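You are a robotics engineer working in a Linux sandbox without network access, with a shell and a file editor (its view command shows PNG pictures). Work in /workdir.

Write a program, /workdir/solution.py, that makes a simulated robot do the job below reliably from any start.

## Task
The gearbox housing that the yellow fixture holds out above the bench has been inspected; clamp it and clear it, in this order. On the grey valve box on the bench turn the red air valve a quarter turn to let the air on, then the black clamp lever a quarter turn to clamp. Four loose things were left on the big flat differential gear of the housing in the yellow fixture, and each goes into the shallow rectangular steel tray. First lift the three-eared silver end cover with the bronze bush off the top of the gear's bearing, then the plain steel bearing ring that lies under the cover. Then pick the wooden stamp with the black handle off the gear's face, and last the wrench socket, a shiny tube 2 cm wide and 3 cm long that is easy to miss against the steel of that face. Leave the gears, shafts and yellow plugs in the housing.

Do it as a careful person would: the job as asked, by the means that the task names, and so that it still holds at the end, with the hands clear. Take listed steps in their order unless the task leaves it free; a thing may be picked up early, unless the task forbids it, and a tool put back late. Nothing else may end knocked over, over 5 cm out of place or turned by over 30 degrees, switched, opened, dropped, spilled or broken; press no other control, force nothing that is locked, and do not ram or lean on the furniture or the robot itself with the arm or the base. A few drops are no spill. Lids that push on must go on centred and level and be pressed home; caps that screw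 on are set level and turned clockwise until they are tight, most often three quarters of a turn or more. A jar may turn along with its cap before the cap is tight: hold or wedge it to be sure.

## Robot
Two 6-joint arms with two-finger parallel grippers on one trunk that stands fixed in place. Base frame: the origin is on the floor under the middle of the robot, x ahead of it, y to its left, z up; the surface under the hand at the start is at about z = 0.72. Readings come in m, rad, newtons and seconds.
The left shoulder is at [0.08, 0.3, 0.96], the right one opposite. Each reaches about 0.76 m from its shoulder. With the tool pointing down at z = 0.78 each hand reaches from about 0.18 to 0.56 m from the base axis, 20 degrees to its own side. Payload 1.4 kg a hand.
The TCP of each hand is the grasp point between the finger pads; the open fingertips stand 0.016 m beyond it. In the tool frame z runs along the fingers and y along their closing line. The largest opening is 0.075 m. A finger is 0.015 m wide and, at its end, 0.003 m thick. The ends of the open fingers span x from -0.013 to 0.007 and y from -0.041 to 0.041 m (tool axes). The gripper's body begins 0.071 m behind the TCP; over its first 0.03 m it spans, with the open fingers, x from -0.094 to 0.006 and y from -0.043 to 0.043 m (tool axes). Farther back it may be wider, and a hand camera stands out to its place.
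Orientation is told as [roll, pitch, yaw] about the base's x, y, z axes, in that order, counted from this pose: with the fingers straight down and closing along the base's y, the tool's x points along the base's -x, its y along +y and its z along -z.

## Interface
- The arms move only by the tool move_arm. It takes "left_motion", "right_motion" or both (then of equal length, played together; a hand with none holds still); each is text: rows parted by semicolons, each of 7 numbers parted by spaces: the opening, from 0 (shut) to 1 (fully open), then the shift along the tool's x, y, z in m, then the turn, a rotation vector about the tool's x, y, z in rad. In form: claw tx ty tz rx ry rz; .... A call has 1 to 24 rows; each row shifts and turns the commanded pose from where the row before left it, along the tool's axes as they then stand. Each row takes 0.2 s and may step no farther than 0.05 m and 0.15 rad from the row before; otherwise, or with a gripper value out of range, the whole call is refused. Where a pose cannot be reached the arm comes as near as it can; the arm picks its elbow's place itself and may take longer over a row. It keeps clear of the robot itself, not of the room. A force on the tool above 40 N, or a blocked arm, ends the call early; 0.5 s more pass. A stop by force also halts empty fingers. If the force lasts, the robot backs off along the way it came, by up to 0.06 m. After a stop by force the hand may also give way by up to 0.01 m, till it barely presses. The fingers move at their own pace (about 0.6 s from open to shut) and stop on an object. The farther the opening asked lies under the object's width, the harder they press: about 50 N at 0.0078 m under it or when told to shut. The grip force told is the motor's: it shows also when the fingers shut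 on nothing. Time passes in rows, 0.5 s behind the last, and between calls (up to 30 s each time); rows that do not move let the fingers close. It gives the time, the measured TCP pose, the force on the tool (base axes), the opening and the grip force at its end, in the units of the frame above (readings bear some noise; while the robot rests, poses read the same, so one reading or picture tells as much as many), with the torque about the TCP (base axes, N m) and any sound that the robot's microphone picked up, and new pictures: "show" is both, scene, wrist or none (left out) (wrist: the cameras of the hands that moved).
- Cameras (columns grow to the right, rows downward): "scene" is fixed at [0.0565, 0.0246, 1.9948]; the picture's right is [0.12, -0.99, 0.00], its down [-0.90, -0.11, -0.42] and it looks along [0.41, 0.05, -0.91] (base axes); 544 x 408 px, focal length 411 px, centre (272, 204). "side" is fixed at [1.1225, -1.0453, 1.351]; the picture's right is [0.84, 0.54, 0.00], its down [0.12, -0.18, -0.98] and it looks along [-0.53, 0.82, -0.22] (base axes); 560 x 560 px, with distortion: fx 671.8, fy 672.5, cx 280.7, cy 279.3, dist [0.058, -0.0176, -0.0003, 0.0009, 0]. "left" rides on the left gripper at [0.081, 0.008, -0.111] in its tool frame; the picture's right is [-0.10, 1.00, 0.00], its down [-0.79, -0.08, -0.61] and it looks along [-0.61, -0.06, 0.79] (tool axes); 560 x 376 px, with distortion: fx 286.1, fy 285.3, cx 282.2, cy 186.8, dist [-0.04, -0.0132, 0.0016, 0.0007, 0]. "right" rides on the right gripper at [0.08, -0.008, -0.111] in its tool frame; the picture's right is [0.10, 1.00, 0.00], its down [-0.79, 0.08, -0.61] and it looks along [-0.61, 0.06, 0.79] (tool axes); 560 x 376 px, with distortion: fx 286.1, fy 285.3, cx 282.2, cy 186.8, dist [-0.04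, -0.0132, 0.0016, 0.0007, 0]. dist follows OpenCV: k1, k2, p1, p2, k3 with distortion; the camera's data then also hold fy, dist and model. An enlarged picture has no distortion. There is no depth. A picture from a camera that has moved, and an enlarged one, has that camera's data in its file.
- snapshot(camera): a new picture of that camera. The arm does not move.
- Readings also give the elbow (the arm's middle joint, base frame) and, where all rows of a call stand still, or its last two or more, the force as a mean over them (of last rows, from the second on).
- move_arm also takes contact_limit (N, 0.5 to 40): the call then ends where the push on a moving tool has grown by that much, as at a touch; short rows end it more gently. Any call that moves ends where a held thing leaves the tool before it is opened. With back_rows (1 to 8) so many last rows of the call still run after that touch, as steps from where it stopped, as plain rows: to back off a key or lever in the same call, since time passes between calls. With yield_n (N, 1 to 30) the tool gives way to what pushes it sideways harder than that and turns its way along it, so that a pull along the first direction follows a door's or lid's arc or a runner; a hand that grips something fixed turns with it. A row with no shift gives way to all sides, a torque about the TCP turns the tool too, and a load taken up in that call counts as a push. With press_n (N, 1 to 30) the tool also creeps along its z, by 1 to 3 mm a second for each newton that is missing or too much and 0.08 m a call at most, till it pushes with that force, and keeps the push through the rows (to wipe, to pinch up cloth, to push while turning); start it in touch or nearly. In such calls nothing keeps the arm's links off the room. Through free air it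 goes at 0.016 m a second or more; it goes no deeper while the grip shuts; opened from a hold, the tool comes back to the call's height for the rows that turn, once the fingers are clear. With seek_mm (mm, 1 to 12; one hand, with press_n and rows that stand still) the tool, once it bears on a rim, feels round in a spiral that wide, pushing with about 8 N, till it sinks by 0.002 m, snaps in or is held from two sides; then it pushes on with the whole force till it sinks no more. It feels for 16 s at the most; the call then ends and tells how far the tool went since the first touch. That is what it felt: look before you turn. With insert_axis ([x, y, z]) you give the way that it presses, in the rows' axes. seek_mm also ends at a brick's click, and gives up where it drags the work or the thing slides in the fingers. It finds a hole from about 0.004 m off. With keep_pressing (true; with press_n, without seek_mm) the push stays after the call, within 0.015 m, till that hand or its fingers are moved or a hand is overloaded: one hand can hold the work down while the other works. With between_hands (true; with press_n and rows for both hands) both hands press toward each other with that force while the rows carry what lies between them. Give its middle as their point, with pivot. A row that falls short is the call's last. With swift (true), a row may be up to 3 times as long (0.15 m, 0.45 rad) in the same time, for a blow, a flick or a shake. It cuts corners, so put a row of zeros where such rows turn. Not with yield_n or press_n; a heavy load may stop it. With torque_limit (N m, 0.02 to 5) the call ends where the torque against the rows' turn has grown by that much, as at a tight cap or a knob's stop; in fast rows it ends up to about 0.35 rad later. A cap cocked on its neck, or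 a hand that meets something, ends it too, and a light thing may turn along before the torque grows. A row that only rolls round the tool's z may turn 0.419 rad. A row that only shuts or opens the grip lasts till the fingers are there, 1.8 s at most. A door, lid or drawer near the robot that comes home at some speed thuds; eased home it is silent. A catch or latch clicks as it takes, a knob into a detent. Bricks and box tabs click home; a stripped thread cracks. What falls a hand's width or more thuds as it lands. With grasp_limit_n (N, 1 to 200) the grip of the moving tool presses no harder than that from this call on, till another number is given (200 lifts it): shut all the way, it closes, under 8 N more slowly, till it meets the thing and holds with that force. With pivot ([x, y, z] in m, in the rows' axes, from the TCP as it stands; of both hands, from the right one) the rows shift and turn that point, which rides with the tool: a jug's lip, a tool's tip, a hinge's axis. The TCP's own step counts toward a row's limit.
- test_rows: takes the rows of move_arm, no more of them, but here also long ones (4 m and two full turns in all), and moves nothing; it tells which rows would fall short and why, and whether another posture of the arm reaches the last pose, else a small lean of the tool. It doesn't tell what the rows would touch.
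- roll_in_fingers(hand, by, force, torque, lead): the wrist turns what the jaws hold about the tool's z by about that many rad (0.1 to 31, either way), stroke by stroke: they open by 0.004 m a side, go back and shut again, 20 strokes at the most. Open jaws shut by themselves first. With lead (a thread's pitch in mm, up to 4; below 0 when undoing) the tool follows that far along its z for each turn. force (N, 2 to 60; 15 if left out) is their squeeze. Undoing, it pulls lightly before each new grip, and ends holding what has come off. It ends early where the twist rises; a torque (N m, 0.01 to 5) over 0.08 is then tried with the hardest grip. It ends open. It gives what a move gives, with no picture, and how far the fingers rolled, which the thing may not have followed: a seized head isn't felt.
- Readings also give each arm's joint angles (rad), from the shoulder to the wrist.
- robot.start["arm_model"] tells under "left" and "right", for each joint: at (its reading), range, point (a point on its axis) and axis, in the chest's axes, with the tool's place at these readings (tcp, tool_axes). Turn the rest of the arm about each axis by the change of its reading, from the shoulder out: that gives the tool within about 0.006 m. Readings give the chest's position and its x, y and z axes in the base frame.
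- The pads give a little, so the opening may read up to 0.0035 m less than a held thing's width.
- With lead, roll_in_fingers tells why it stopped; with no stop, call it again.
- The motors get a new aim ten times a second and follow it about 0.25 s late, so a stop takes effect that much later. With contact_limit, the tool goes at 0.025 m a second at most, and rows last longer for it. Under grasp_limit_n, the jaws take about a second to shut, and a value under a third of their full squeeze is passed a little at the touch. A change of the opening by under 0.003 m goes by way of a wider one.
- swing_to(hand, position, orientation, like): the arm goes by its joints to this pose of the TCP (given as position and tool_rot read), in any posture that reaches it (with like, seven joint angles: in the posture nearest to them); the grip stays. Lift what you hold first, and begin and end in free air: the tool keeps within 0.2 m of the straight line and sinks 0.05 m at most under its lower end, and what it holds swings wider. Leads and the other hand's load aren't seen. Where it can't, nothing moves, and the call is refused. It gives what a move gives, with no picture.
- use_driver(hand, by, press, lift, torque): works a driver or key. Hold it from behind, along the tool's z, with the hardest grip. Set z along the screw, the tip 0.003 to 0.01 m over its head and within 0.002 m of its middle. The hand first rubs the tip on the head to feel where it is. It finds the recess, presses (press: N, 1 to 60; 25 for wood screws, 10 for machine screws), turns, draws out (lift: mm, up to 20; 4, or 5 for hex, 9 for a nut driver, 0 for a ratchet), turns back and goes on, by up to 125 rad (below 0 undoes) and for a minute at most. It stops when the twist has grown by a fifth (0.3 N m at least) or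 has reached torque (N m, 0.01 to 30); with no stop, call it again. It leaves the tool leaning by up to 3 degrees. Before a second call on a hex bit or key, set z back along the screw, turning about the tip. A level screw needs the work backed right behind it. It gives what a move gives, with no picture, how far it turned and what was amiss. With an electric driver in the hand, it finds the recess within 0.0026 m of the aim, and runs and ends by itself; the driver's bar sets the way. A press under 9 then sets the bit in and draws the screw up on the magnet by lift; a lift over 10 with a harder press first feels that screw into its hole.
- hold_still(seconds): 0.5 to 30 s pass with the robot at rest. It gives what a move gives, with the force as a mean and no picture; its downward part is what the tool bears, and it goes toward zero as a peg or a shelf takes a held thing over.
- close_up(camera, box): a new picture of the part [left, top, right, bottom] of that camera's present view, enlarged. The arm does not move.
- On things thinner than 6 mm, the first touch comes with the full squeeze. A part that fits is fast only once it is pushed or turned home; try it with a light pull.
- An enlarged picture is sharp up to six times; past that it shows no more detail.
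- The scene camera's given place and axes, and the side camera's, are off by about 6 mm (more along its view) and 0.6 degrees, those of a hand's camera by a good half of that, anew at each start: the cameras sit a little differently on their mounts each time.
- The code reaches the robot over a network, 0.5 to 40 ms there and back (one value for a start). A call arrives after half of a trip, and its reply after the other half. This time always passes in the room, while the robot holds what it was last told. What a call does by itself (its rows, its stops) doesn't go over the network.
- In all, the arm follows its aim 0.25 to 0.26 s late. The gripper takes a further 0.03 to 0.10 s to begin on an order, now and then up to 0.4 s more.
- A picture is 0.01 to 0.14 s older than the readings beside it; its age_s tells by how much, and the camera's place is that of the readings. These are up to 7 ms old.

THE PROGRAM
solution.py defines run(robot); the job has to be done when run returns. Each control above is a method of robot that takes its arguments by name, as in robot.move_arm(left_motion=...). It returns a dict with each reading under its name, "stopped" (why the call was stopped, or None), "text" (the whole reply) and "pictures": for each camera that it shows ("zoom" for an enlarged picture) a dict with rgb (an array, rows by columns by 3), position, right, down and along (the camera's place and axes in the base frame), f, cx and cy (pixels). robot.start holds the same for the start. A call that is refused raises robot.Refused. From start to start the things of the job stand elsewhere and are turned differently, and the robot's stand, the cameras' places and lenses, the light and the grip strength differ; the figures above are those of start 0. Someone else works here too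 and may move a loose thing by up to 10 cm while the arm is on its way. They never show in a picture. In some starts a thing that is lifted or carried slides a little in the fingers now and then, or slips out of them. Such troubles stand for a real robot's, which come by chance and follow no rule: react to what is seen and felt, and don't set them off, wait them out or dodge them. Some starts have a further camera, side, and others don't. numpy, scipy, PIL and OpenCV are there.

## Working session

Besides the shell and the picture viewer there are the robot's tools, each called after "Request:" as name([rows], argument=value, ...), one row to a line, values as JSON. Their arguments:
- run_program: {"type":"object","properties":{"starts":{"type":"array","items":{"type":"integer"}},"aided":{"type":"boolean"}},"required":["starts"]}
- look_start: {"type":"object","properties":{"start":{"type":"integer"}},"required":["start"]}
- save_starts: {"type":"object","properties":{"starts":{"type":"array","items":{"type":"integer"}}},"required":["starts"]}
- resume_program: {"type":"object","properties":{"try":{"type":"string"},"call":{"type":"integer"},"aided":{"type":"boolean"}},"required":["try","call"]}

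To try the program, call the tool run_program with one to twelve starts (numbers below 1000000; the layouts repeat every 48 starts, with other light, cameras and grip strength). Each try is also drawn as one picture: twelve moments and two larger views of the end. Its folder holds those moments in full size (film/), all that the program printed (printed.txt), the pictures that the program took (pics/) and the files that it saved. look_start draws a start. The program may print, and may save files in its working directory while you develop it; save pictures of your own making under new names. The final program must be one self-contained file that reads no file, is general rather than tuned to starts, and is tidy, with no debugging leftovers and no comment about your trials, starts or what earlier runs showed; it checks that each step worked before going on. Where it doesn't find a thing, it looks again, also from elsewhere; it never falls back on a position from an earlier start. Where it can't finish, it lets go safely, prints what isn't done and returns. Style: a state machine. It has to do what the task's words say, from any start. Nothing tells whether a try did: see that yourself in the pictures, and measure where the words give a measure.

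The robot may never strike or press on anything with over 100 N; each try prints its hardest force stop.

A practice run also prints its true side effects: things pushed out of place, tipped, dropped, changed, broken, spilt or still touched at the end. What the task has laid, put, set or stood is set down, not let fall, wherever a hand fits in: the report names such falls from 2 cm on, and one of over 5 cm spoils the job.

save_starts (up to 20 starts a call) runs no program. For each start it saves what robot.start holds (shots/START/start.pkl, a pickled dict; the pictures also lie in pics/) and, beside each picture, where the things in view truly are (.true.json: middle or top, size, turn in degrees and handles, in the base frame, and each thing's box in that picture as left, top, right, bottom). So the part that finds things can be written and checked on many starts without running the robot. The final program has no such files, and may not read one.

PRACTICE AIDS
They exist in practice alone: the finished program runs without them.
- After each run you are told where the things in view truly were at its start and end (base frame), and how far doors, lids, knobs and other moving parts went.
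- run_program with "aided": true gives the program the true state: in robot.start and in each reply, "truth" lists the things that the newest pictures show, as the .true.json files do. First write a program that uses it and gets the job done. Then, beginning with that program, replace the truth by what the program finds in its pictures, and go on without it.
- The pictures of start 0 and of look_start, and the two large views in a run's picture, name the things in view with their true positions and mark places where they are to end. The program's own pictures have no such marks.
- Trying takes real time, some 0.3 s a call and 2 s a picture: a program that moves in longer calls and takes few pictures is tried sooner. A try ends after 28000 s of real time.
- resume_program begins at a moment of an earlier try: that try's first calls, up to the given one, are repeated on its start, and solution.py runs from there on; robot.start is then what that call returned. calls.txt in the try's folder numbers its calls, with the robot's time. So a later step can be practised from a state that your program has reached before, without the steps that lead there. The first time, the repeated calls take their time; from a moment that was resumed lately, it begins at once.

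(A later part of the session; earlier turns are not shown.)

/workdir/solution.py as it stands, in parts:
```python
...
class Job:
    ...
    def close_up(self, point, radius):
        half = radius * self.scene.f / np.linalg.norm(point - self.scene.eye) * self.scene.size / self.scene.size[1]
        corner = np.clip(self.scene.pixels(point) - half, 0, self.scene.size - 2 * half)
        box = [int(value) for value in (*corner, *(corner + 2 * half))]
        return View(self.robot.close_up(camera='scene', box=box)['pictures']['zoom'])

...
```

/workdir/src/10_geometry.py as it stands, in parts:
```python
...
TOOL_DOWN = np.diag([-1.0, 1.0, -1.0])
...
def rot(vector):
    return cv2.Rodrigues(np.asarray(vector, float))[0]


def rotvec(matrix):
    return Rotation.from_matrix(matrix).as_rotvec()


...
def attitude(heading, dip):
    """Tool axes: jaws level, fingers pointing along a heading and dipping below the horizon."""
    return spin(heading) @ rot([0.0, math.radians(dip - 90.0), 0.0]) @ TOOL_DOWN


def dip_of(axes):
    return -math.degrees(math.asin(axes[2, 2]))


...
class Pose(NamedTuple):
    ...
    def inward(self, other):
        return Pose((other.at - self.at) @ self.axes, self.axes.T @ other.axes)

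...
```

```bash
cd /workdir; ls runs/034_start4 runs/034_start4/film runs/034_start4/pics | head -150; ls dev
```

```text
runs/034_start4:
calls.txt
d001.jpg
d002.jpg
d003.jpg
d004.jpg
d005.jpg
d006.jpg
d007.jpg
d008.jpg
d009.jpg
d010.jpg
d011.jpg
d012.jpg
d013.jpg
d014.jpg
d015.jpg
d016.jpg
d017.jpg
d018.jpg
d019.jpg
d020.jpg
d021.jpg
d022.jpg
d023.jpg
d024.jpg
d025.jpg
d026.jpg
d027.jpg
d028.jpg
d029.jpg
d030.jpg
d031.jpg
d032.jpg
d033.jpg
d034.jpg
d035.jpg
d036.jpg
d037.jpg
d038.jpg
d039.jpg
d040.jpg
d041.jpg
d042.jpg
d043.jpg
d044.jpg
d045.jpg
d046.jpg
d047.jpg
d048.jpg
film
film.png
log.txt
look004.pkl
look006.pkl
look008.pkl
look010.pkl
look015.pkl
look016.pkl
look017.pkl
look019.pkl
look021.pkl
look022.pkl
look023.pkl
look027.pkl
look028.pkl
look029.pkl
look031.pkl
look035.pkl
look036.pkl
look037.pkl
look039.pkl
moves.txt
pics
printed.txt
solution.py

runs/034_start4/film:
00_0s.png
01_20s.png
02_43s.png
03_60s.png
04_81s.png
05_101s.png
06_121s.png
07_148s.png
08_176s.png
09_198s.png
10_235s.png
11_238s.png

runs/034_start4/pics:
000_left.json
000_left.png
000_right.json
000_right.png
000_scene.json
000_scene.png
000_side.json
000_side.png
001_zoom.json
001_zoom.png
002_zoom.json
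002_zoom.png
006_right.json
006_right.png
033_right.json
033_right.png
052_right.json
052_right.png
069_right.json
069_right.png
073_scene.json
073_scene.png
074_zoom.json
074_zoom.png
076_left.json
076_left.png
080_left.json
080_left.png
085_left.json
085_left.png
089_left.json
089_left.png
106_scene.json
106_scene.png
109_left.json
109_left.png
113_left.json
113_left.png
123_left.json
123_left.png
126_scene.json
126_scene.png
127_zoom.json
127_zoom.png
129_left.json
129_left.png
132_left.json
132_left.png
137_left.json
137_left.png
140_left.json
140_left.png
159_scene.json
159_scene.png
160_zoom.json
160_zoom.png
162_left.json
162_left.png
base.py
debug.py
e1.py
e2.py
e3.py
e4.py
e5.py
e6.py
ed.py
f1.py
f2.py
f3.py
far.py
fk.py
g1.py
g2.py
jl.py
jl2.py
jq.py
k2.py
kin.py
lib.py
rad.py
s1.py
s2.py
sh.py
t1.py
t10.py
t2.py
t3.py
t4.py
t5.py
t6.py
t7.py
t8.py
t9.py
util.py
```

```bash
cd /workdir; awk '/STATE view_gear bearing/{c++} c>=2' runs/034_start4/log.txt | cut -c1-230 | head -70; grep -E "^\[2(2|3)" runs/034_start4/moves.txt | cut -c1-420 | tail -14
```

```text
[195.7] STATE view_gear bearing ring real 240
[197.5]   move [ 450.7  295.7 1270. ] dip 26 miss [-2.2  2.6 -0.3] lag [-3.9  1.6  1.8] w 74.8 elbow 0.824
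[197.5]     TRUTH inspection stamp [ 630.  231. 1195.] -32.0 [1.161, 1.229]
[197.5]   seek bearing outer ring [33] at [680.7 293. ] yaw 0 moved [0.1 0. ] e 0.59 t 0.00
[197.5]   seek inspection stamp [34] at [634.  225.9] yaw -32 moved [-5.   0.5] e 0.58 t 0.36
[197.5]   odd_spot [ 615.7  325.9 1161. ] 2.22
[197.5]   register gear 35 e 0.38 off [-6.5 -5.4 17.8] [-0.9 -4.4 -2.2] change [ 2.3 -0.8  1.9] [-0.2  0.1 -0.4] q [-0.2  0.1 -0.1 -4.4  0.7  2.2] [-18.9  -7.1   3.5]
[201.7]   move [ 576.4  294.3 1270.7] dip 12 miss [ 7.4  0.3 -4.8] lag [ 3.6  1.8 -2.4] w 74.8 elbow 0.843
[201.7]   register gear 36 e 0.53 off [-11.2  -5.1  19.8] [-1.  -4.3 -2.2] change [-0.7 -0.2 -0.1] [ 0.1  0.  -0.1] q [-0.2  0.1 -0.1 -4.3  0.7  2.3] [-19.3  -7.1   3.3]
[201.7] STATE choose_grip bearing ring real 250
[201.7]   plan_grip bearing ring 1 [ 671.   295.2 1206.7] heading -13 dip 8 beyond 5 merit 13.0 room 7.0 gap 1.0 q [-0.07, 0.63, 0.74, 0.42, 1.26, -0.08]
[201.7]   plan_grip bearing ring 2 [ 671.   295.2 1206.7] heading -13 dip 8 beyond 5 merit 13.0 room 7.0 gap 1.0 q [-0.07, 0.63, 0.74, 0.42, 1.26, -0.08]
[201.7] STATE approach bearing ring real 258
[212.3]   move [ 593.   312.8 1269.7] dip 8 miss [-0.1  0.5 -0.8] lag [ 3.2  1.8 -3.4] w 74.8 elbow 0.853
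[213.9]   move [ 617.3  307.3 1235.8] dip 8 miss [-0.5 -1.2 -3. ] lag [ 2.6  0.6 -6.3] w 74.8 elbow 0.967
[213.9]   register gear 37 e 0.40 off [-12.9  -4.3  18.9] [-1.6 -4.1 -0.8] change [-0.3 -0.1 -0.6] [-0.5 -0.1  0.1] q [-0.2  0.1  0.1 -4.6  1.1  2.3] [-20.3  -8.9   2.6]
[213.9]   seek bearing outer ring [38] at [681.3 292.6] yaw 0 moved [ 0.6 -0.4] e 0.62 t 0.00
[213.9]   plan_grip bearing ring 1 [ 671.1  295.6 1206.7] heading -15 dip 8 beyond 5 merit 13.2 room 7.0 gap 1.3 q [-0.09, 0.65, 0.69, 0.45, 1.21, -0.09]
[217.6]   move [ 638.2  304.2 1235.8] dip 8 miss [-0.7 -3.3  4.1] lag [ 1.7 -2.6 -1.6] w 74.8 elbow 0.782
[217.6]   register gear 39 e 0.47 off [-13.5  -3.7  17.8] [-1.7 -3.8 -0.4] change [-0.8  0.5 -0.9] [-0.1  0.3  0.3] q [-0.3  0.1 -0.  -4.3  1.1  1.8] [-20.8  -9.    2.7]
[217.6]   seek bearing outer ring [40] at [680.4 293.3] yaw 0 moved [-0.3  0.2] e 0.53 t 0.00
[217.6]   plan_grip bearing ring 1 [ 671.1  295.6 1206.7] heading -15 dip 8 beyond 5 merit 13.2 room 7.0 gap 1.3 q [-0.09, 0.66, 0.69, 0.45, 1.21, -0.08]
[217.6] STATE close_in bearing ring real 275
[222.2]   move [ 655.3  299.7 1216.9] dip 7 miss [ 1.5  1.4 -4.5] lag [ 3.2 -1.3 -6.3] w 74.8 elbow 0.813
[223.1]   aim [ 655.3  299.7 1216.9] from [ 1.5  1.4 -4.5] to [0.7 0.1 0.6] dip 7.1 F [-1.4  0.8  0. ]
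[224.5]   move [ 672.7  295.1 1211.9] dip 7 miss [ 0.8 -0.7  4.6] lag [ 2.8 -1.2 -0.3] w 74.8 elbow 0.695
[224.5]   aim [ 671.1  295.6 1206.7] from [-0.9 -0.3 -0.6] to [-0.9 -0.3 -0.6] dip 7.7 F [-9.9  0.  -6. ]
[225.8]   jaws 0.0 0.0657 F [-3.9  0.5 -0.1]
[225.8] STATE lift bearing ring real 280
[227.2]   move [ 665.7  297.7 1229.8] dip 8 miss [-3.3  0.4 12.7] lag [-0.6 -0.8 12.7] w 65.7 elbow 0.506
[228.4]   move [ 665.7  297.7 1229.8] dip 8 miss [0.5 1.7 3.9] lag [-0.1  0.9 17.5] w 65.7 elbow 0.546
[231.8]   heard heard: thud, thud
[231.8]   STOP stopped in row 9 (left hand): the held thing left the tool; the commanded pose is now the measured one
[231.8] TROUBLE the left arm stopped in row 9 (left hand): the held thing left the tool; the commanded pose is now the measured one
[231.8] STATE recover bearing ring real 286
[231.8] STATE view_gear bearing ring real 286
[232.9]   heard heard: thud
[232.9]   move [ 450.7  295.7 1270. ] dip 26 miss [ 0.6 -0.2 -0.3] lag [ 0.7 -0.2 -0.3] w 74.8 elbow 0.838
[232.9]     TRUTH bearing outer ring [  41. 1026.   17.] 148.0 [0.003, 0.032]
[232.9]     TRUTH bearing outer ring [  43. 1021.   11.] 149.0 [0.001, 0.021]
[232.9]   seek bearing outer ring [41] at [682.6 295.4] yaw 0 moved [1.9 2.4] e 0.29 t 0.00
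[232.9]   seek bearing outer ring [42] at [682.6 295.4] yaw 0 moved [1.9 2.4] e 0.29 t 0.00
[232.9] TROUBLE the bearing ring is not on the gear
[232.9] STATE recover bearing ring real 290
[232.9] STATE view_gear bearing ring real 290
[234.6]   move [ 450.7  295.7 1270. ] dip 26 miss [-1.8 -0.3  0.8] lag [-1.2 -0.5  0.6] w 74.8 elbow 0.859
[234.6]     TRUTH bearing outer ring [  45. 1022.    8.] 147.0 [0.0, 0.016]
[234.6]   seek bearing outer ring [43] at [683.  295.2] yaw 0 moved [2.3 2.1] e 0.30 t 0.00
[234.6]   seek bearing outer ring [44] at [683.  295.2] yaw 0 moved [2.3 2.1] e 0.30 t 0.00
[234.6] TROUBLE the bearing ring is not on the gear
[234.6] STATE recover bearing ring real 293
[234.6] STATE view_gear bearing ring real 293
[236.5]   move [ 450.7  295.7 1270. ] dip 26 miss [-0.6 -0.1  0.7] lag [-1.8 -0.6  1.2] w 74.8 elbow 0.853
[236.5]   seek bearing outer ring [45] at [682.6 295.5] yaw 0 moved [1.9 2.4] e 0.29 t 0.00
[236.5]   seek bearing outer ring [46] at [682.6 295.5] yaw 0 moved [1.9 2.4] e 0.29 t 0.00
[236.5] TROUBLE the bearing ring is not on the gear
[236.5] STATE recover bearing ring real 296
[236.5] STATE view_gear bearing ring real 296
[238.3]   move [ 450.7  295.7 1270. ] dip 26 miss [ 0.1 -0.4  1.3] lag [-1.7 -1.1  2.5] w 74.8 elbow 0.862
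[238.3]   seek bearing outer ring [47] at [682.8 295.3] yaw 0 moved [2.1 2.2] e 0.29 t 0.00
[238.3]   seek bearing outer ring [48] at [682.8 295.3] yaw 0 moved [2.1 2.2] e 0.29 t 0.00
[238.3] TROUBLE the bearing ring is not on the gear
[238.3] STATE recover bearing ring real 300
[238.3] END real 300
[222.2] left 5 cmd [ 671.   300.9 1197.2] read-cmd [-3.2  1.3  6.3] [ 0.5 -0.6  0.3] F [4.6 0.4 3.7] w 74.8 [-0.1, 0.56, 0.0, 0.81, 0.39, 1.18, -0.09] []
[223.1] left 2 cmd [ 670.1  303.  1193.6] read-cmd [-1.7  0.5  4.8] [ 0.2 -0.9 -0. ] F [-1.4  0.8  0. ] w 74.8 [-0.1, 0.56, 0.0, 0.82, 0.39, 1.2, -0.08] []
[224.5] left 4 cmd [ 688.4  298.5 1189.1] read-cmd [-2.8  1.2  0.3] [0.3 0.1 0.1] F [-9.9  0.  -6. ] w 74.8 [-0.09, 0.66, 0.0, 0.7, 0.44, 1.21, -0.08] []
[225.8] left 3 cmd [ 688.4  298.5 1189.1] read-cmd [-2.2  1.3  0.8] [0.1 0.  0.1] F [-3.9  0.5 -0.1] w 65.7 [-0.09, 0.66, 0.0, 0.68, 0.44, 1.21, -0.07] []
[227.2] left 4 cmd [ 681.7  300.3 1212.1] read-cmd [  0.6   0.8 -12.7] [0.2 2.  0.3] F [7.1 0.5 4.2] w 65.7 [-0.09, 0.72, 0.0, 0.51, 0.58, 1.21, -0.07] []
[228.4] left 3 cmd [ 678.8  300.7 1225.5] read-cmd [  0.1  -0.9 -17.5] [0.1 2.6 0.3] F [8.2 1.6 5.1] w 65.7 [-0.09, 0.69, 0.0, 0.55, 0.55, 1.2, -0.07] []
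[231.8] left 9 cmd [ 459.1  301.9 1271.2] read-cmd [0. 0. 0.] [0. 0. 0.] F [-1.3  0.  -2.2] w 0.1 [-0.02, 0.13, 0.0, 0.77, 1.16, 1.51, -0.05] ['heard: thud, thud', 'stopped in row 9 (left hand): the held thing left the tool; the commanded pose is now the measured one']
[232.9] left 2 cmd [ 459.6  300.9 1253.7] read-cmd [-0.7  0.2  0.3] [-0.1  0.2 -0.1] F [-5.5  2.  -8.6] w 74.8 [-0.02, 0.11, 0.0, 0.84, 1.15, 1.52, -0.05] ['heard: thud']
[234.6] left 2 cmd [ 460.2  300.7 1253.4] read-cmd [ 1.2  0.5 -0.6] [-0.2  0.1 -0.1] F [4.2 1.8 6.7] w 74.8 [-0.02, 0.11, 0.0, 0.86, 1.13, 1.52, -0.05] []
[236.5] left 2 cmd [ 458.4  300.4 1254.2] read-cmd [ 1.8  0.6 -1.2] [-0.3  0.1 -0.2] F [-3.2  0.3 -6.5] w 74.8 [-0.02, 0.11, 0.0, 0.85, 1.14, 1.52, -0.05] []
[238.3] left 2 cmd [ 457.7  300.2 1254.9] read-cmd [ 1.7  1.1 -2.5] [-0.2  0.2 -0.2] F [3.2 1.4 6. ] w 74.8 [-0.02, 0.1, 0.0, 0.86, 1.13, 1.52, -0.05] []
```

View /workdir/runs/034_start4/film.png

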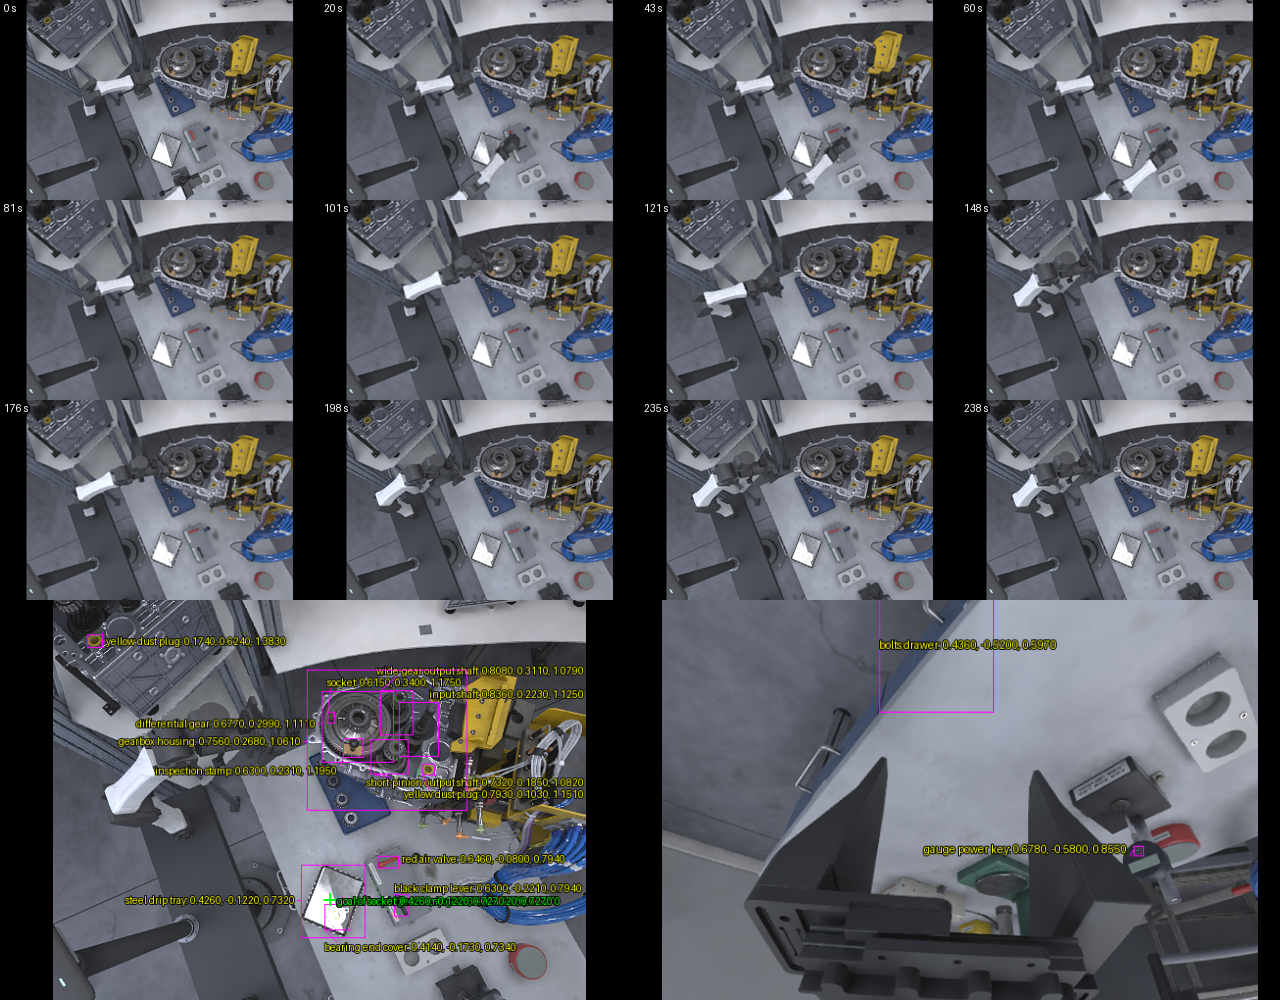

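```bash
cd /workdir; tail -32 runs/034_start4/calls.txt | cut -c1-200; cat runs/034_start4/printed.txt | tail -20; ls exp
```

```text
134 197.6 s close_up
135 199.4 s hold_still
136 199.5 s snapshot
137 201.7 s move_arm
138 202.8 s hold_still
139 202.8 s snapshot
140 212.3 s move_arm
141 213.9 s move_arm
142 214.9 s hold_still
143 215.0 s snapshot
144 217.6 s move_arm
145 218.7 s hold_still
146 218.7 s snapshot
147 222.2 s move_arm
148 223.1 s move_arm
149 224.5 s move_arm
150 225.8 s move_arm
151 227.2 s move_arm
152 228.4 s move_arm
153 231.8 s move_arm
154 232.9 s move_arm
155 232.9 s snapshot
156 233.0 s close_up
157 234.6 s move_arm
158 234.7 s snapshot
159 234.7 s close_up
160 236.5 s move_arm
161 236.5 s snapshot
162 236.6 s close_up
163 238.3 s move_arm
164 238.3 s snapshot
165 238.4 s close_up
Setback: the left arm stopped in row 9 (left hand): the held thing left the tool; the commanded pose is now the measured one.
Setback: the bearing ring is not on the gear.
Setback: the bearing ring is not on the gear.
Setback: the bearing ring is not on the gear.
Setback: the bearing ring is not on the gear.
Not done: the bearing ring.
Not done: the stamp.
Not done: the socket.
[238.3] END real 300
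consts8.py
e_elbow.py
e_joint.py
e_joint2.py
e_probe.py
```

```bash
cd /workdir; cat exp/e_probe.py | head -60; cat > exp/e_drop.py <<'EOF'
import numpy as np, json
def run(robot):
    r = robot.start
    def show(tag, r):
        print(tag, r['time_s'], np.round(r['left_position'],4), r['left_grip_width'], r['left_finger_force'], r['stopped'], [ (t['name'][:12], t['centre'], t.get('yaw'), t.get('foot_top_z'), t.get('tilt')) for t in r.get('truth') or [] if 'outer ring' in t['name']])
    show('start', r)
    r = robot.snapshot(camera='left'); print([t for t in r['truth'] if 'outer ring' in t['name']])
    r = robot.close_up(camera='scene', box=[230, 70, 390, 190])
    for k in range(8):
        r = robot.move_arm(left_motion='0 -0.006 0 -0.011 0 0 0; 0 -0.006 0 -0.011 0 0 0', show='wrist' if k % 2 else 'none')
        show('step%d' % k, r)
        if r['stopped']: break
    r = robot.close_up(camera='scene', box=[150, 70, 390, 250])
EOF
cp exp/e_drop.py solution.py
```

```text
def run(robot):
    import pickle
    np.set_printoptions(suppress=True, linewidth=220, precision=1)
    L = pickle.load(open('/workdir/runs/024_start8/look051.pkl', 'rb')) if False else None
    start = dict(robot.start); start['arm_model'] = ARM; start['pictures'] = {'left': robot.snapshot(camera='left')['pictures']['left']}
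    class R:
        pass
    r = R(); r.start = start
    Hand.find_mount = lambda self, view: Pose(*map(np.array, MOUNT))
    h = Hand(r, 'left'); h.robot = robot; h.claw = 1.0
    out = open('exp.txt', 'w')
    gear = Thing(GEAR + HOUSING, GEAR_AT, GEAR_YAW); sock = Thing(SOCKET, gear.world([-0.062, 0.041, 0]))
    h.site = 'gear'; h.beliefs['gear'].error = np.r_[np.radians([-1.2, 2.5, 0.7, 5.8, -1.4, 0.9]), 0.0129, -0.0041, 0]
    h.beliefs['gear'].angles = h.angles(); h.beliefs['gear'].doubt *= 0.3
    def cam(): return gear.local(h.pose().point(np.array([0.081, 0.008, -0.115]))) * 1000
    def pose(theta, r, z, dip=6):
        axes = attitude(theta - 180 + 3.6, dip)
        return Pose(gear.world(level(theta) * r / 1000 + UP * z / 1000) - axes @ np.array([0.081, 0.008, -0.115]), axes)
    for theta in range(130, 216, 5):
        if not h.reaches(pose(theta, 110, 20)):
            print(theta, 'unreachable', file=out); continue
        h.travel(pose(theta, 190, 30))
        h.creep(pose(theta, 165, 22))
        try: h.register([gear], [sock])
        except Trouble as e: print(e, file=out); break
        for z in (2, -22):
            h.creep(pose(theta, 180, z + 4)); h.creep(pose(theta, 160, z)); h.creep(pose(theta, 152, z))
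            path = []; way = level(theta) @ spin(gear.yaw).T
            for r in range(148, 99, -4):
                d = h.command.axes.T @ (-0.004 * way)
                h.send([np.r_[d, 0, 0, 0]])
                c = cam(); path.append('%d:%.0f/%.0f/%+.0f' % (r, np.hypot(*c[:2]), c[2], wrap(bearing(c) - theta) * 2.2))
                if np.hypot(*c[:2]) - r > 12 or h.lag() > 0.028: break
            print(theta, z, ' '.join(path), 'T', np.array(h.reply['left_torque']) * 10, file=out, flush=True)
            h.creep(pose(theta, 180, z + 4), lead=0.0)
        h.creep(pose(theta, 190, 30), lead=0.0)
    out.close()
```

Request:
resume_program(try="034_start4", call=152, aided=true)

```text
start 4: the program ran to its end; ended at 235 s after 11 calls; force stops 0; side effects: bearing cup is still touched; picture: runs/035_start4/film.png
truly, at the start (base frame, m): red air valve middle [0.63, -0.096, 0.794], turned to 0.0 degrees (shut 0.0, open 90.0); black clamp lever middle [0.646, -0.205, 0.794], turned to 90.0 degrees (shut 0.0, open 90.0); bearing end cover middle [0.68, 0.296, 1.227], turned -90.0 degrees; steel drip tray middle [0.426, -0.122, 0.732], turned -46.0 degrees; bearing outer ring middle [0.677, 0.299, 1.209], turned -90.0 degrees; inspection stamp middle [0.608, 0.258, 1.195], turned -59.0 degrees; socket middle [0.615, 0.34, 1.175], turned -90.0 degrees; taper roller bearing middle [0.61, 0.28, 0.735], turned -60.0 degrees; taper roller bearing middle [0.61, 0.36, 0.735], turned -90.0 degrees; taper roller bearing middle [0.61, 0.2, 0.735], turned -30.0 degrees; blue parts tray middle [0.66, 0.24, 0.729], turned -90.0 degrees; taper roller bearing middle [0.61, 0.12, 0.735], turned 0.0 degrees; differential gear middle [0.677, 0.299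, 1.111], turned -39.0 degrees; gauge power key middle [0.678, -0.58, 0.855], slid to -0.0 (shut 0.0, open 0.002); short-pinion output shaft middle [0.732, 0.185, 1.082], turned -22.0 degrees; plugs drawer middle [0.436, -0.02, 0.597], slid to 0.0 (shut 0.0, open 0.36)
truly, at the end (base frame, m): red air valve middle [0.646, -0.08, 0.794], turned to 90.0 degrees (shut 0.0, open 90.0); black clamp lever middle [0.635, -0.22, 0.794], turned to 20.0 degrees (shut 0.0, open 90.0); bearing end cover middle [0.414, -0.174, 0.734], turned -151.0 degrees; steel drip tray middle [0.426, -0.122, 0.732], turned -46.0 degrees; bearing outer ring middle [0.544, 0.339, 1.33], turned -90.0 degrees; inspection stamp middle [0.627, 0.23, 1.195], turned -33.0 degrees; socket middle [0.615, 0.34, 1.175], turned -90.0 degrees; differential gear middle [0.677, 0.299, 1.111], turned -39.0 degrees; short-pinion output shaft middle [0.732, 0.185, 1.082], turned -22.0 degrees; wide-gear output shaft middle [0.808, 0.311, 1.079], turned -5.0 degrees; yellow dust plug middle [0.793, 0.103, 1.151], turned -66.0 degrees; gearbox housing middle [0.756, 0.268, 1.061], turned -39.0 degrees; input shaft middle [0.836, 0.223, 1.125], turned 12.0 degrees; yellow dust plug middle [0.907, 0.277, 1.151], turned -66.0 degrees; bolts drawer middle [0.436, -0.52, 0.597], slid to 0.0 (shut 0.0, open 0.36); gauge power key middle [0.678, -0.58, 0.855], slid to -0.0 (shut 0.0, open 0.002)
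truly, parts that move: red air valve turns from 0 (shut) to 90 (open) degrees: 0 at the start, 0 to 90 on the way, 90 at the end; black clamp lever turns from 0 (shut) to 90 (open) degrees: 90 at the start, 20 to 90 on the way, 20 at the end; gauge power key slides from 0 (shut) to 2 (open) mm: -0 at the start, -0 to -0 on the way, -0 at the end; plugs drawer slides from 0 (shut) to 360 (open) mm: 0 at the start, 0 to 0 on the way, 0 at the end; gauge plunger slides from 0 (shut) to 37 (open) mm: -0 at the start, -0 to -0 on the way, -0 at the end; gauge lifting lever turns from 0 (shut) to 60 (open) degrees: -0 at the start, -0 to -0 on the way, -0 at the end; bronze bush slides from 0 (shut) to 11 (open) mm: 0 at the start, 0 to 0 on the way, 0 at the end; yellow clamp jaw slides from -3 (shut) to 40 (open) mm: 0.7 at the start, 0.7 to 0.7 on the way, 0.7 at the end
start 227.5 [0.6789 0.3003 1.2078] 0.0654 58.1 None [('bearing oute', [0.668, 0.296, 1.221], -90.0, [1.212, 1.23], 1)]
[{'name': 'bearing outer ring', 'centre': [0.668, 0.296, 1.221], 'size': [0.069, 0.066, 0.016], 'yaw': -90.0, 'tilt': 1, 'foot_top_z': [1.212, 1.23]}]
step0 228.6 [0.6664 0.3071 1.2136] 0.0654 57.9 None [('bearing oute', [0.657, 0.303, 1.227], -90.0, [1.218, 1.236], 2)]
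step1 229.5 [0.6475 0.3119 1.2338] 0.0654 57.7 None [('bearing oute', [0.639, 0.308, 1.248], -90.0, [1.239, 1.258], 2)]
step2 230.5 [0.6293 0.3162 1.2502] 0.0654 57.5 None [('bearing oute', [0.621, 0.313, 1.265], -90.0, [1.256, 1.274], 2)]
step3 231.4 [0.6099 0.3233 1.2679] 0.0654 57.5 None [('bearing oute', [0.602, 0.321, 1.283], -90.0, [1.273, 1.292], 2)]
step4 232.3 [0.5904 0.3284 1.2814] 0.0654 57.7 None [('bearing oute', [0.582, 0.326, 1.297], -90.0, [1.287, 1.306], 1)]
step5 233.3 [0.5745 0.3345 1.2885] 0.0654 57.8 None [('bearing oute', [0.561, 0.332, 1.319], -90.0, [1.31, 1.328], 1)]
step6 234.2 [0.552  0.3402 1.314 ] 0.0654 57.8 None [('bearing oute', [0.544, 0.339, 1.331], -90.0, [1.322, 1.339], 1)]
step7 235.0 [0.5518 0.3402 1.3137] 0.0654 57.7 None [('bearing oute', [0.544, 0.339, 1.33], -90.0, [1.321, 1.339], 1)]
```

```bash
cd /workdir; cat > solution.py <<'EOF'
def run(robot):
    r = robot.start
    print(r['time_s'], r['left_position'], r['left_grip_width'], r['stopped'], r['text'][-300:])
    r = robot.snapshot(camera='scene'); print([t for t in r['truth'] if 'outer ring' in t['name']])
EOF
```

```text
(no output)
```

Request:
resume_program(try="034_start4", call=153, aided=true)

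```text
start 4: the program ran to its end; ended at 231 s after 1 calls; force stops 0; side effects: bearing cup is still touched; picture: runs/036_start4/film.png
truly, at the start (base frame, m): red air valve middle [0.63, -0.096, 0.794], turned to 0.0 degrees (shut 0.0, open 90.0); black clamp lever middle [0.646, -0.205, 0.794], turned to 90.0 degrees (shut 0.0, open 90.0); bearing end cover middle [0.68, 0.296, 1.227], turned -90.0 degrees; steel drip tray middle [0.426, -0.122, 0.732], turned -46.0 degrees; bearing outer ring middle [0.677, 0.299, 1.209], turned -90.0 degrees; inspection stamp middle [0.608, 0.258, 1.195], turned -59.0 degrees; socket middle [0.615, 0.34, 1.175], turned -90.0 degrees; taper roller bearing middle [0.61, 0.28, 0.735], turned -60.0 degrees; taper roller bearing middle [0.61, 0.36, 0.735], turned -90.0 degrees; taper roller bearing middle [0.61, 0.2, 0.735], turned -30.0 degrees; blue parts tray middle [0.66, 0.24, 0.729], turned -90.0 degrees; taper roller bearing middle [0.61, 0.12, 0.735], turned 0.0 degrees; differential gear middle [0.677, 0.299, 1.111], turned -39.0 degrees; gauge power key middle [0.678, -0.58, 0.855], slid to -0.0 (shut 0.0, open 0.002); short-pinion output shaft middle [0.732, 0.185, 1.082], turned -22.0 degrees; plugs drawer middle [0.436, -0.02, 0.597], slid to 0.0 (shut 0.0, open 0.36)
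truly, at the end (base frame, m): red air valve middle [0.646, -0.08, 0.794], turned to 90.0 degrees (shut 0.0, open 90.0); black clamp lever middle [0.635, -0.22, 0.794], turned to 20.0 degrees (shut 0.0, open 90.0); bearing end cover middle [0.414, -0.174, 0.734], turned -151.0 degrees; steel drip tray middle [0.426, -0.122, 0.732], turned -46.0 degrees; bearing outer ring middle [0.074, 0.098, 0.148], turned -15.0 degrees; inspection stamp middle [0.627, 0.23, 1.195], turned -33.0 degrees; socket middle [0.615, 0.34, 1.175], turned -90.0 degrees; differential gear middle [0.677, 0.299, 1.111], turned -39.0 degrees; short-pinion output shaft middle [0.732, 0.185, 1.082], turned -22.0 degrees; wide-gear output shaft middle [0.808, 0.311, 1.079], turned -5.0 degrees; gearbox housing middle [0.756, 0.268, 1.061], turned -39.0 degrees; yellow dust plug middle [0.793, 0.103, 1.151], turned -66.0 degrees; bolts drawer middle [0.436, -0.52, 0.597], slid to 0.0 (shut 0.0, open 0.36); gauge power key middle [0.678, -0.58, 0.855], slid to -0.0 (shut 0.0, open 0.002); yellow dust plug middle [0.174, 0.624, 1.383], turned -90.0 degrees; input shaft middle [0.268, 0.71, 1.357], turned -16.0 degrees
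truly, parts that move: red air valve turns from 0 (shut) to 90 (open) degrees: 0 at the start, 0 to 90 on the way, 90 at the end; black clamp lever turns from 0 (shut) to 90 (open) degrees: 90 at the start, 20 to 90 on the way, 20 at the end; gauge power key slides from 0 (shut) to 2 (open) mm: -0 at the start, -0 to -0 on the way, -0 at the end; plugs drawer slides from 0 (shut) to 360 (open) mm: 0 at the start, 0 to 0 on the way, 0 at the end; yellow clamp jaw slides from -3 (shut) to 40 (open) mm: 0.7 at the start, 0.7 to 0.7 on the way, 0.7 at the end; bolts drawer slides from 0 (shut) to 360 (open) mm: 0 at the start, 0 to 0 on the way, 0 at the end
230.9 [0.4595, 0.3018, 1.2654] 0.0 stopped in row 9 (left hand): the held thing left the tool; the commanded pose is now the measured one 3458, 1.2226]
left joints allow a turn about the tool's z of: [1.92, -2.094]
chest position: [-0.0, 0.0001, 0.9601]
chest axes: [[1.0, 0.0, 0.0], [0.0, 1.0, 0.0], [0.0, 0.0, 1.0]]
heard: thud, thud
stopped in row 9 (left hand): the held thing left the tool; the commanded pose is now the measured one
[{'name': 'bearing outer ring', 'centre': [0.075, 0.099, 0.148], 'size': [0.069, 0.066, 0.016], 'yaw': -16.0, 'tilt': 171, 'foot_top_z': [0.133, 0.163]}]
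```

```bash
cd /workdir; cat src/10_geometry.py > solution.py; cat >> solution.py <<'EOF'
def run(robot):
    np.set_printoptions(suppress=True, precision=1)
    r = robot.start
    def reading(r):
        return Pose(np.array(r['left_position']), Rotation.from_euler('xyz', r['left_tool_rot']).as_matrix() @ TOOL_DOWN)
    def show(tag, r):
        t = [t for t in r.get('truth') or [] if 'outer ring' in t['name']]
        p = reading(r)
        print(tag, r['time_s'], p.at * 1000, 'dip %.0f' % dip_of(p.axes), r['left_grip_width'], r['stopped'], t and ((np.array(t[0]['centre']) - p.at) @ p.axes * 1000, t[0]['yaw'], t[0]['tilt']))
    r = robot.snapshot(camera='left') | {k: v for k, v in r.items() if k.startswith('left_')}
    cmd = Pose(np.array([0.6788, 0.3007, 1.2255]), reading(r).axes)
    goals = [Pose(np.array([0.627, 0.315, 1.256]), cmd.axes), Pose(np.array([0.579, 0.328, 1.276]), cmd.axes), Pose(np.array([0.4575, 0.301, 1.27]), attitude(0, 30)), Pose(np.array([0.43, 0.301, 1.15]), attitude(0, 42))]
    for goal, n in zip(goals, (1, 1, 6, 3)):
        start = cmd; turn = rotvec(start.axes.T @ goal.axes)
        for k in range(n):
            rows = []
            for j in range(4):
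                s = (k + (j + 1) / 4) / n
                p = Pose(start.at + s * (goal.at - start.at), start.axes @ rot(s * turn))
                row = cmd.inward(p); cmd = p
                rows.append('0 ' + ' '.join('%.5f' % v for v in np.r_[row.at, rotvec(row.axes)]))
            r = robot.move_arm(left_motion='; '.join(rows), show='wrist')
            show('step', r)
            if r['stopped']: return
EOF
```

```text
(no output)
```

Request:
resume_program(try="034_start4", call=152, aided=true)

```text
start 4: the program ran to its end; ended at 237 s after 8 calls; force stops 0; side effects: none; picture: runs/037_start4/film.png
truly, at the start (base frame, m): red air valve middle [0.63, -0.096, 0.794], turned to 0.0 degrees (shut 0.0, open 90.0); black clamp lever middle [0.646, -0.205, 0.794], turned to 90.0 degrees (shut 0.0, open 90.0); bearing end cover middle [0.68, 0.296, 1.227], turned -90.0 degrees; steel drip tray middle [0.426, -0.122, 0.732], turned -46.0 degrees; bearing outer ring middle [0.677, 0.299, 1.209], turned -90.0 degrees; inspection stamp middle [0.608, 0.258, 1.195], turned -59.0 degrees; socket middle [0.615, 0.34, 1.175], turned -90.0 degrees; taper roller bearing middle [0.61, 0.28, 0.735], turned -60.0 degrees; taper roller bearing middle [0.61, 0.36, 0.735], turned -90.0 degrees; taper roller bearing middle [0.61, 0.2, 0.735], turned -30.0 degrees; blue parts tray middle [0.66, 0.24, 0.729], turned -90.0 degrees; taper roller bearing middle [0.61, 0.12, 0.735], turned 0.0 degrees; differential gear middle [0.677, 0.299, 1.111], turned -39.0 degrees; gauge power key middle [0.678, -0.58, 0.855], slid to -0.0 (shut 0.0, open 0.002); short-pinion output shaft middle [0.732, 0.185, 1.082], turned -22.0 degrees; plugs drawer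 middle [0.436, -0.02, 0.597], slid to 0.0 (shut 0.0, open 0.36)
truly, at the end (base frame, m): red air valve middle [0.646, -0.08, 0.794], turned to 90.0 degrees (shut 0.0, open 90.0); black clamp lever middle [0.635, -0.22, 0.794], turned to 20.0 degrees (shut 0.0, open 90.0); bearing end cover middle [0.414, -0.174, 0.734], turned -151.0 degrees; steel drip tray middle [0.426, -0.122, 0.732], turned -46.0 degrees; bearing outer ring middle [0.348, 0.35, 0.739], turned 164.0 degrees; inspection stamp middle [0.627, 0.23, 1.195], turned -33.0 degrees; socket middle [0.615, 0.34, 1.175], turned -90.0 degrees; differential gear middle [0.677, 0.299, 1.111], turned -39.0 degrees; short-pinion output shaft middle [0.732, 0.185, 1.082], turned -22.0 degrees; wide-gear output shaft middle [0.808, 0.311, 1.079], turned -5.0 degrees; gearbox housing middle [0.756, 0.268, 1.061], turned -39.0 degrees; yellow dust plug middle [0.793, 0.103, 1.151], turned -66.0 degrees; bolts drawer middle [0.436, -0.52, 0.597], slid to 0.0 (shut 0.0, open 0.36); input shaft middle [0.836, 0.223, 1.125], turned 12.0 degrees; gauge power key middle [0.678, -0.58, 0.855], slid to -0.0 (shut 0.0, open 0.002); yellow dust plug middle [0.174, 0.624, 1.383], turned -90.0 degrees
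truly, parts that move: red air valve turns from 0 (shut) to 90 (open) degrees: 0 at the start, 0 to 90 on the way, 90 at the end; black clamp lever turns from 0 (shut) to 90 (open) degrees: 90 at the start, 20 to 90 on the way, 20 at the end; gauge power key slides from 0 (shut) to 2 (open) mm: -0 at the start, -0 to -0 on the way, -0 at the end; plugs drawer slides from 0 (shut) to 360 (open) mm: 0 at the start, 0 to 0 on the way, 0 at the end; yellow clamp jaw slides from -3 (shut) to 40 (open) mm: 0.7 at the start, 0.7 to 0.7 on the way, 0.7 at the end; bolts drawer slides from 0 (shut) to 360 (open) mm: 0 at the start, 0 to 0 on the way, 0 at the end
step 228.9 [ 632.9  315.6 1227.5] dip 12 0.0654 None (array([12.4, -3.8, -2.4]), -90.0, 5)
step 230.3 [ 581.8  326.6 1254.4] dip 11 0.0654 None (array([-16. ,  -3.8,  -9.4]), -90.0, 1)
step 231.6 [ 559.3  325.8 1257.4] dip 13 0.0654 None (array([-15.6,  -0.7, -10.3]), -87.0, 3)
step 233.0 [ 540.5  321.6 1253.5] dip 17 0.0654 None (array([-15.1,  -0.1, -10.5]), -85.0, 6)
step 234.3 [ 519.2  316.1 1248.7] dip 21 0.0654 None (array([-13.4,   0.8, -10.8]), -82.0, 10)
step 235.7 [ 500.2  311.5 1248.5] dip 23 0.0664 None (array([131.5,   8.8,  47. ]), -70.0, 38)
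step 236.8 [ 489.6  309.1 1262.6] dip 22 0.0002 stopped in row 4 (left hand): the held thing left the tool; the commanded pose is now the measured one (array([537.9,  33. ,  60.6]), 165.0, 2)
```

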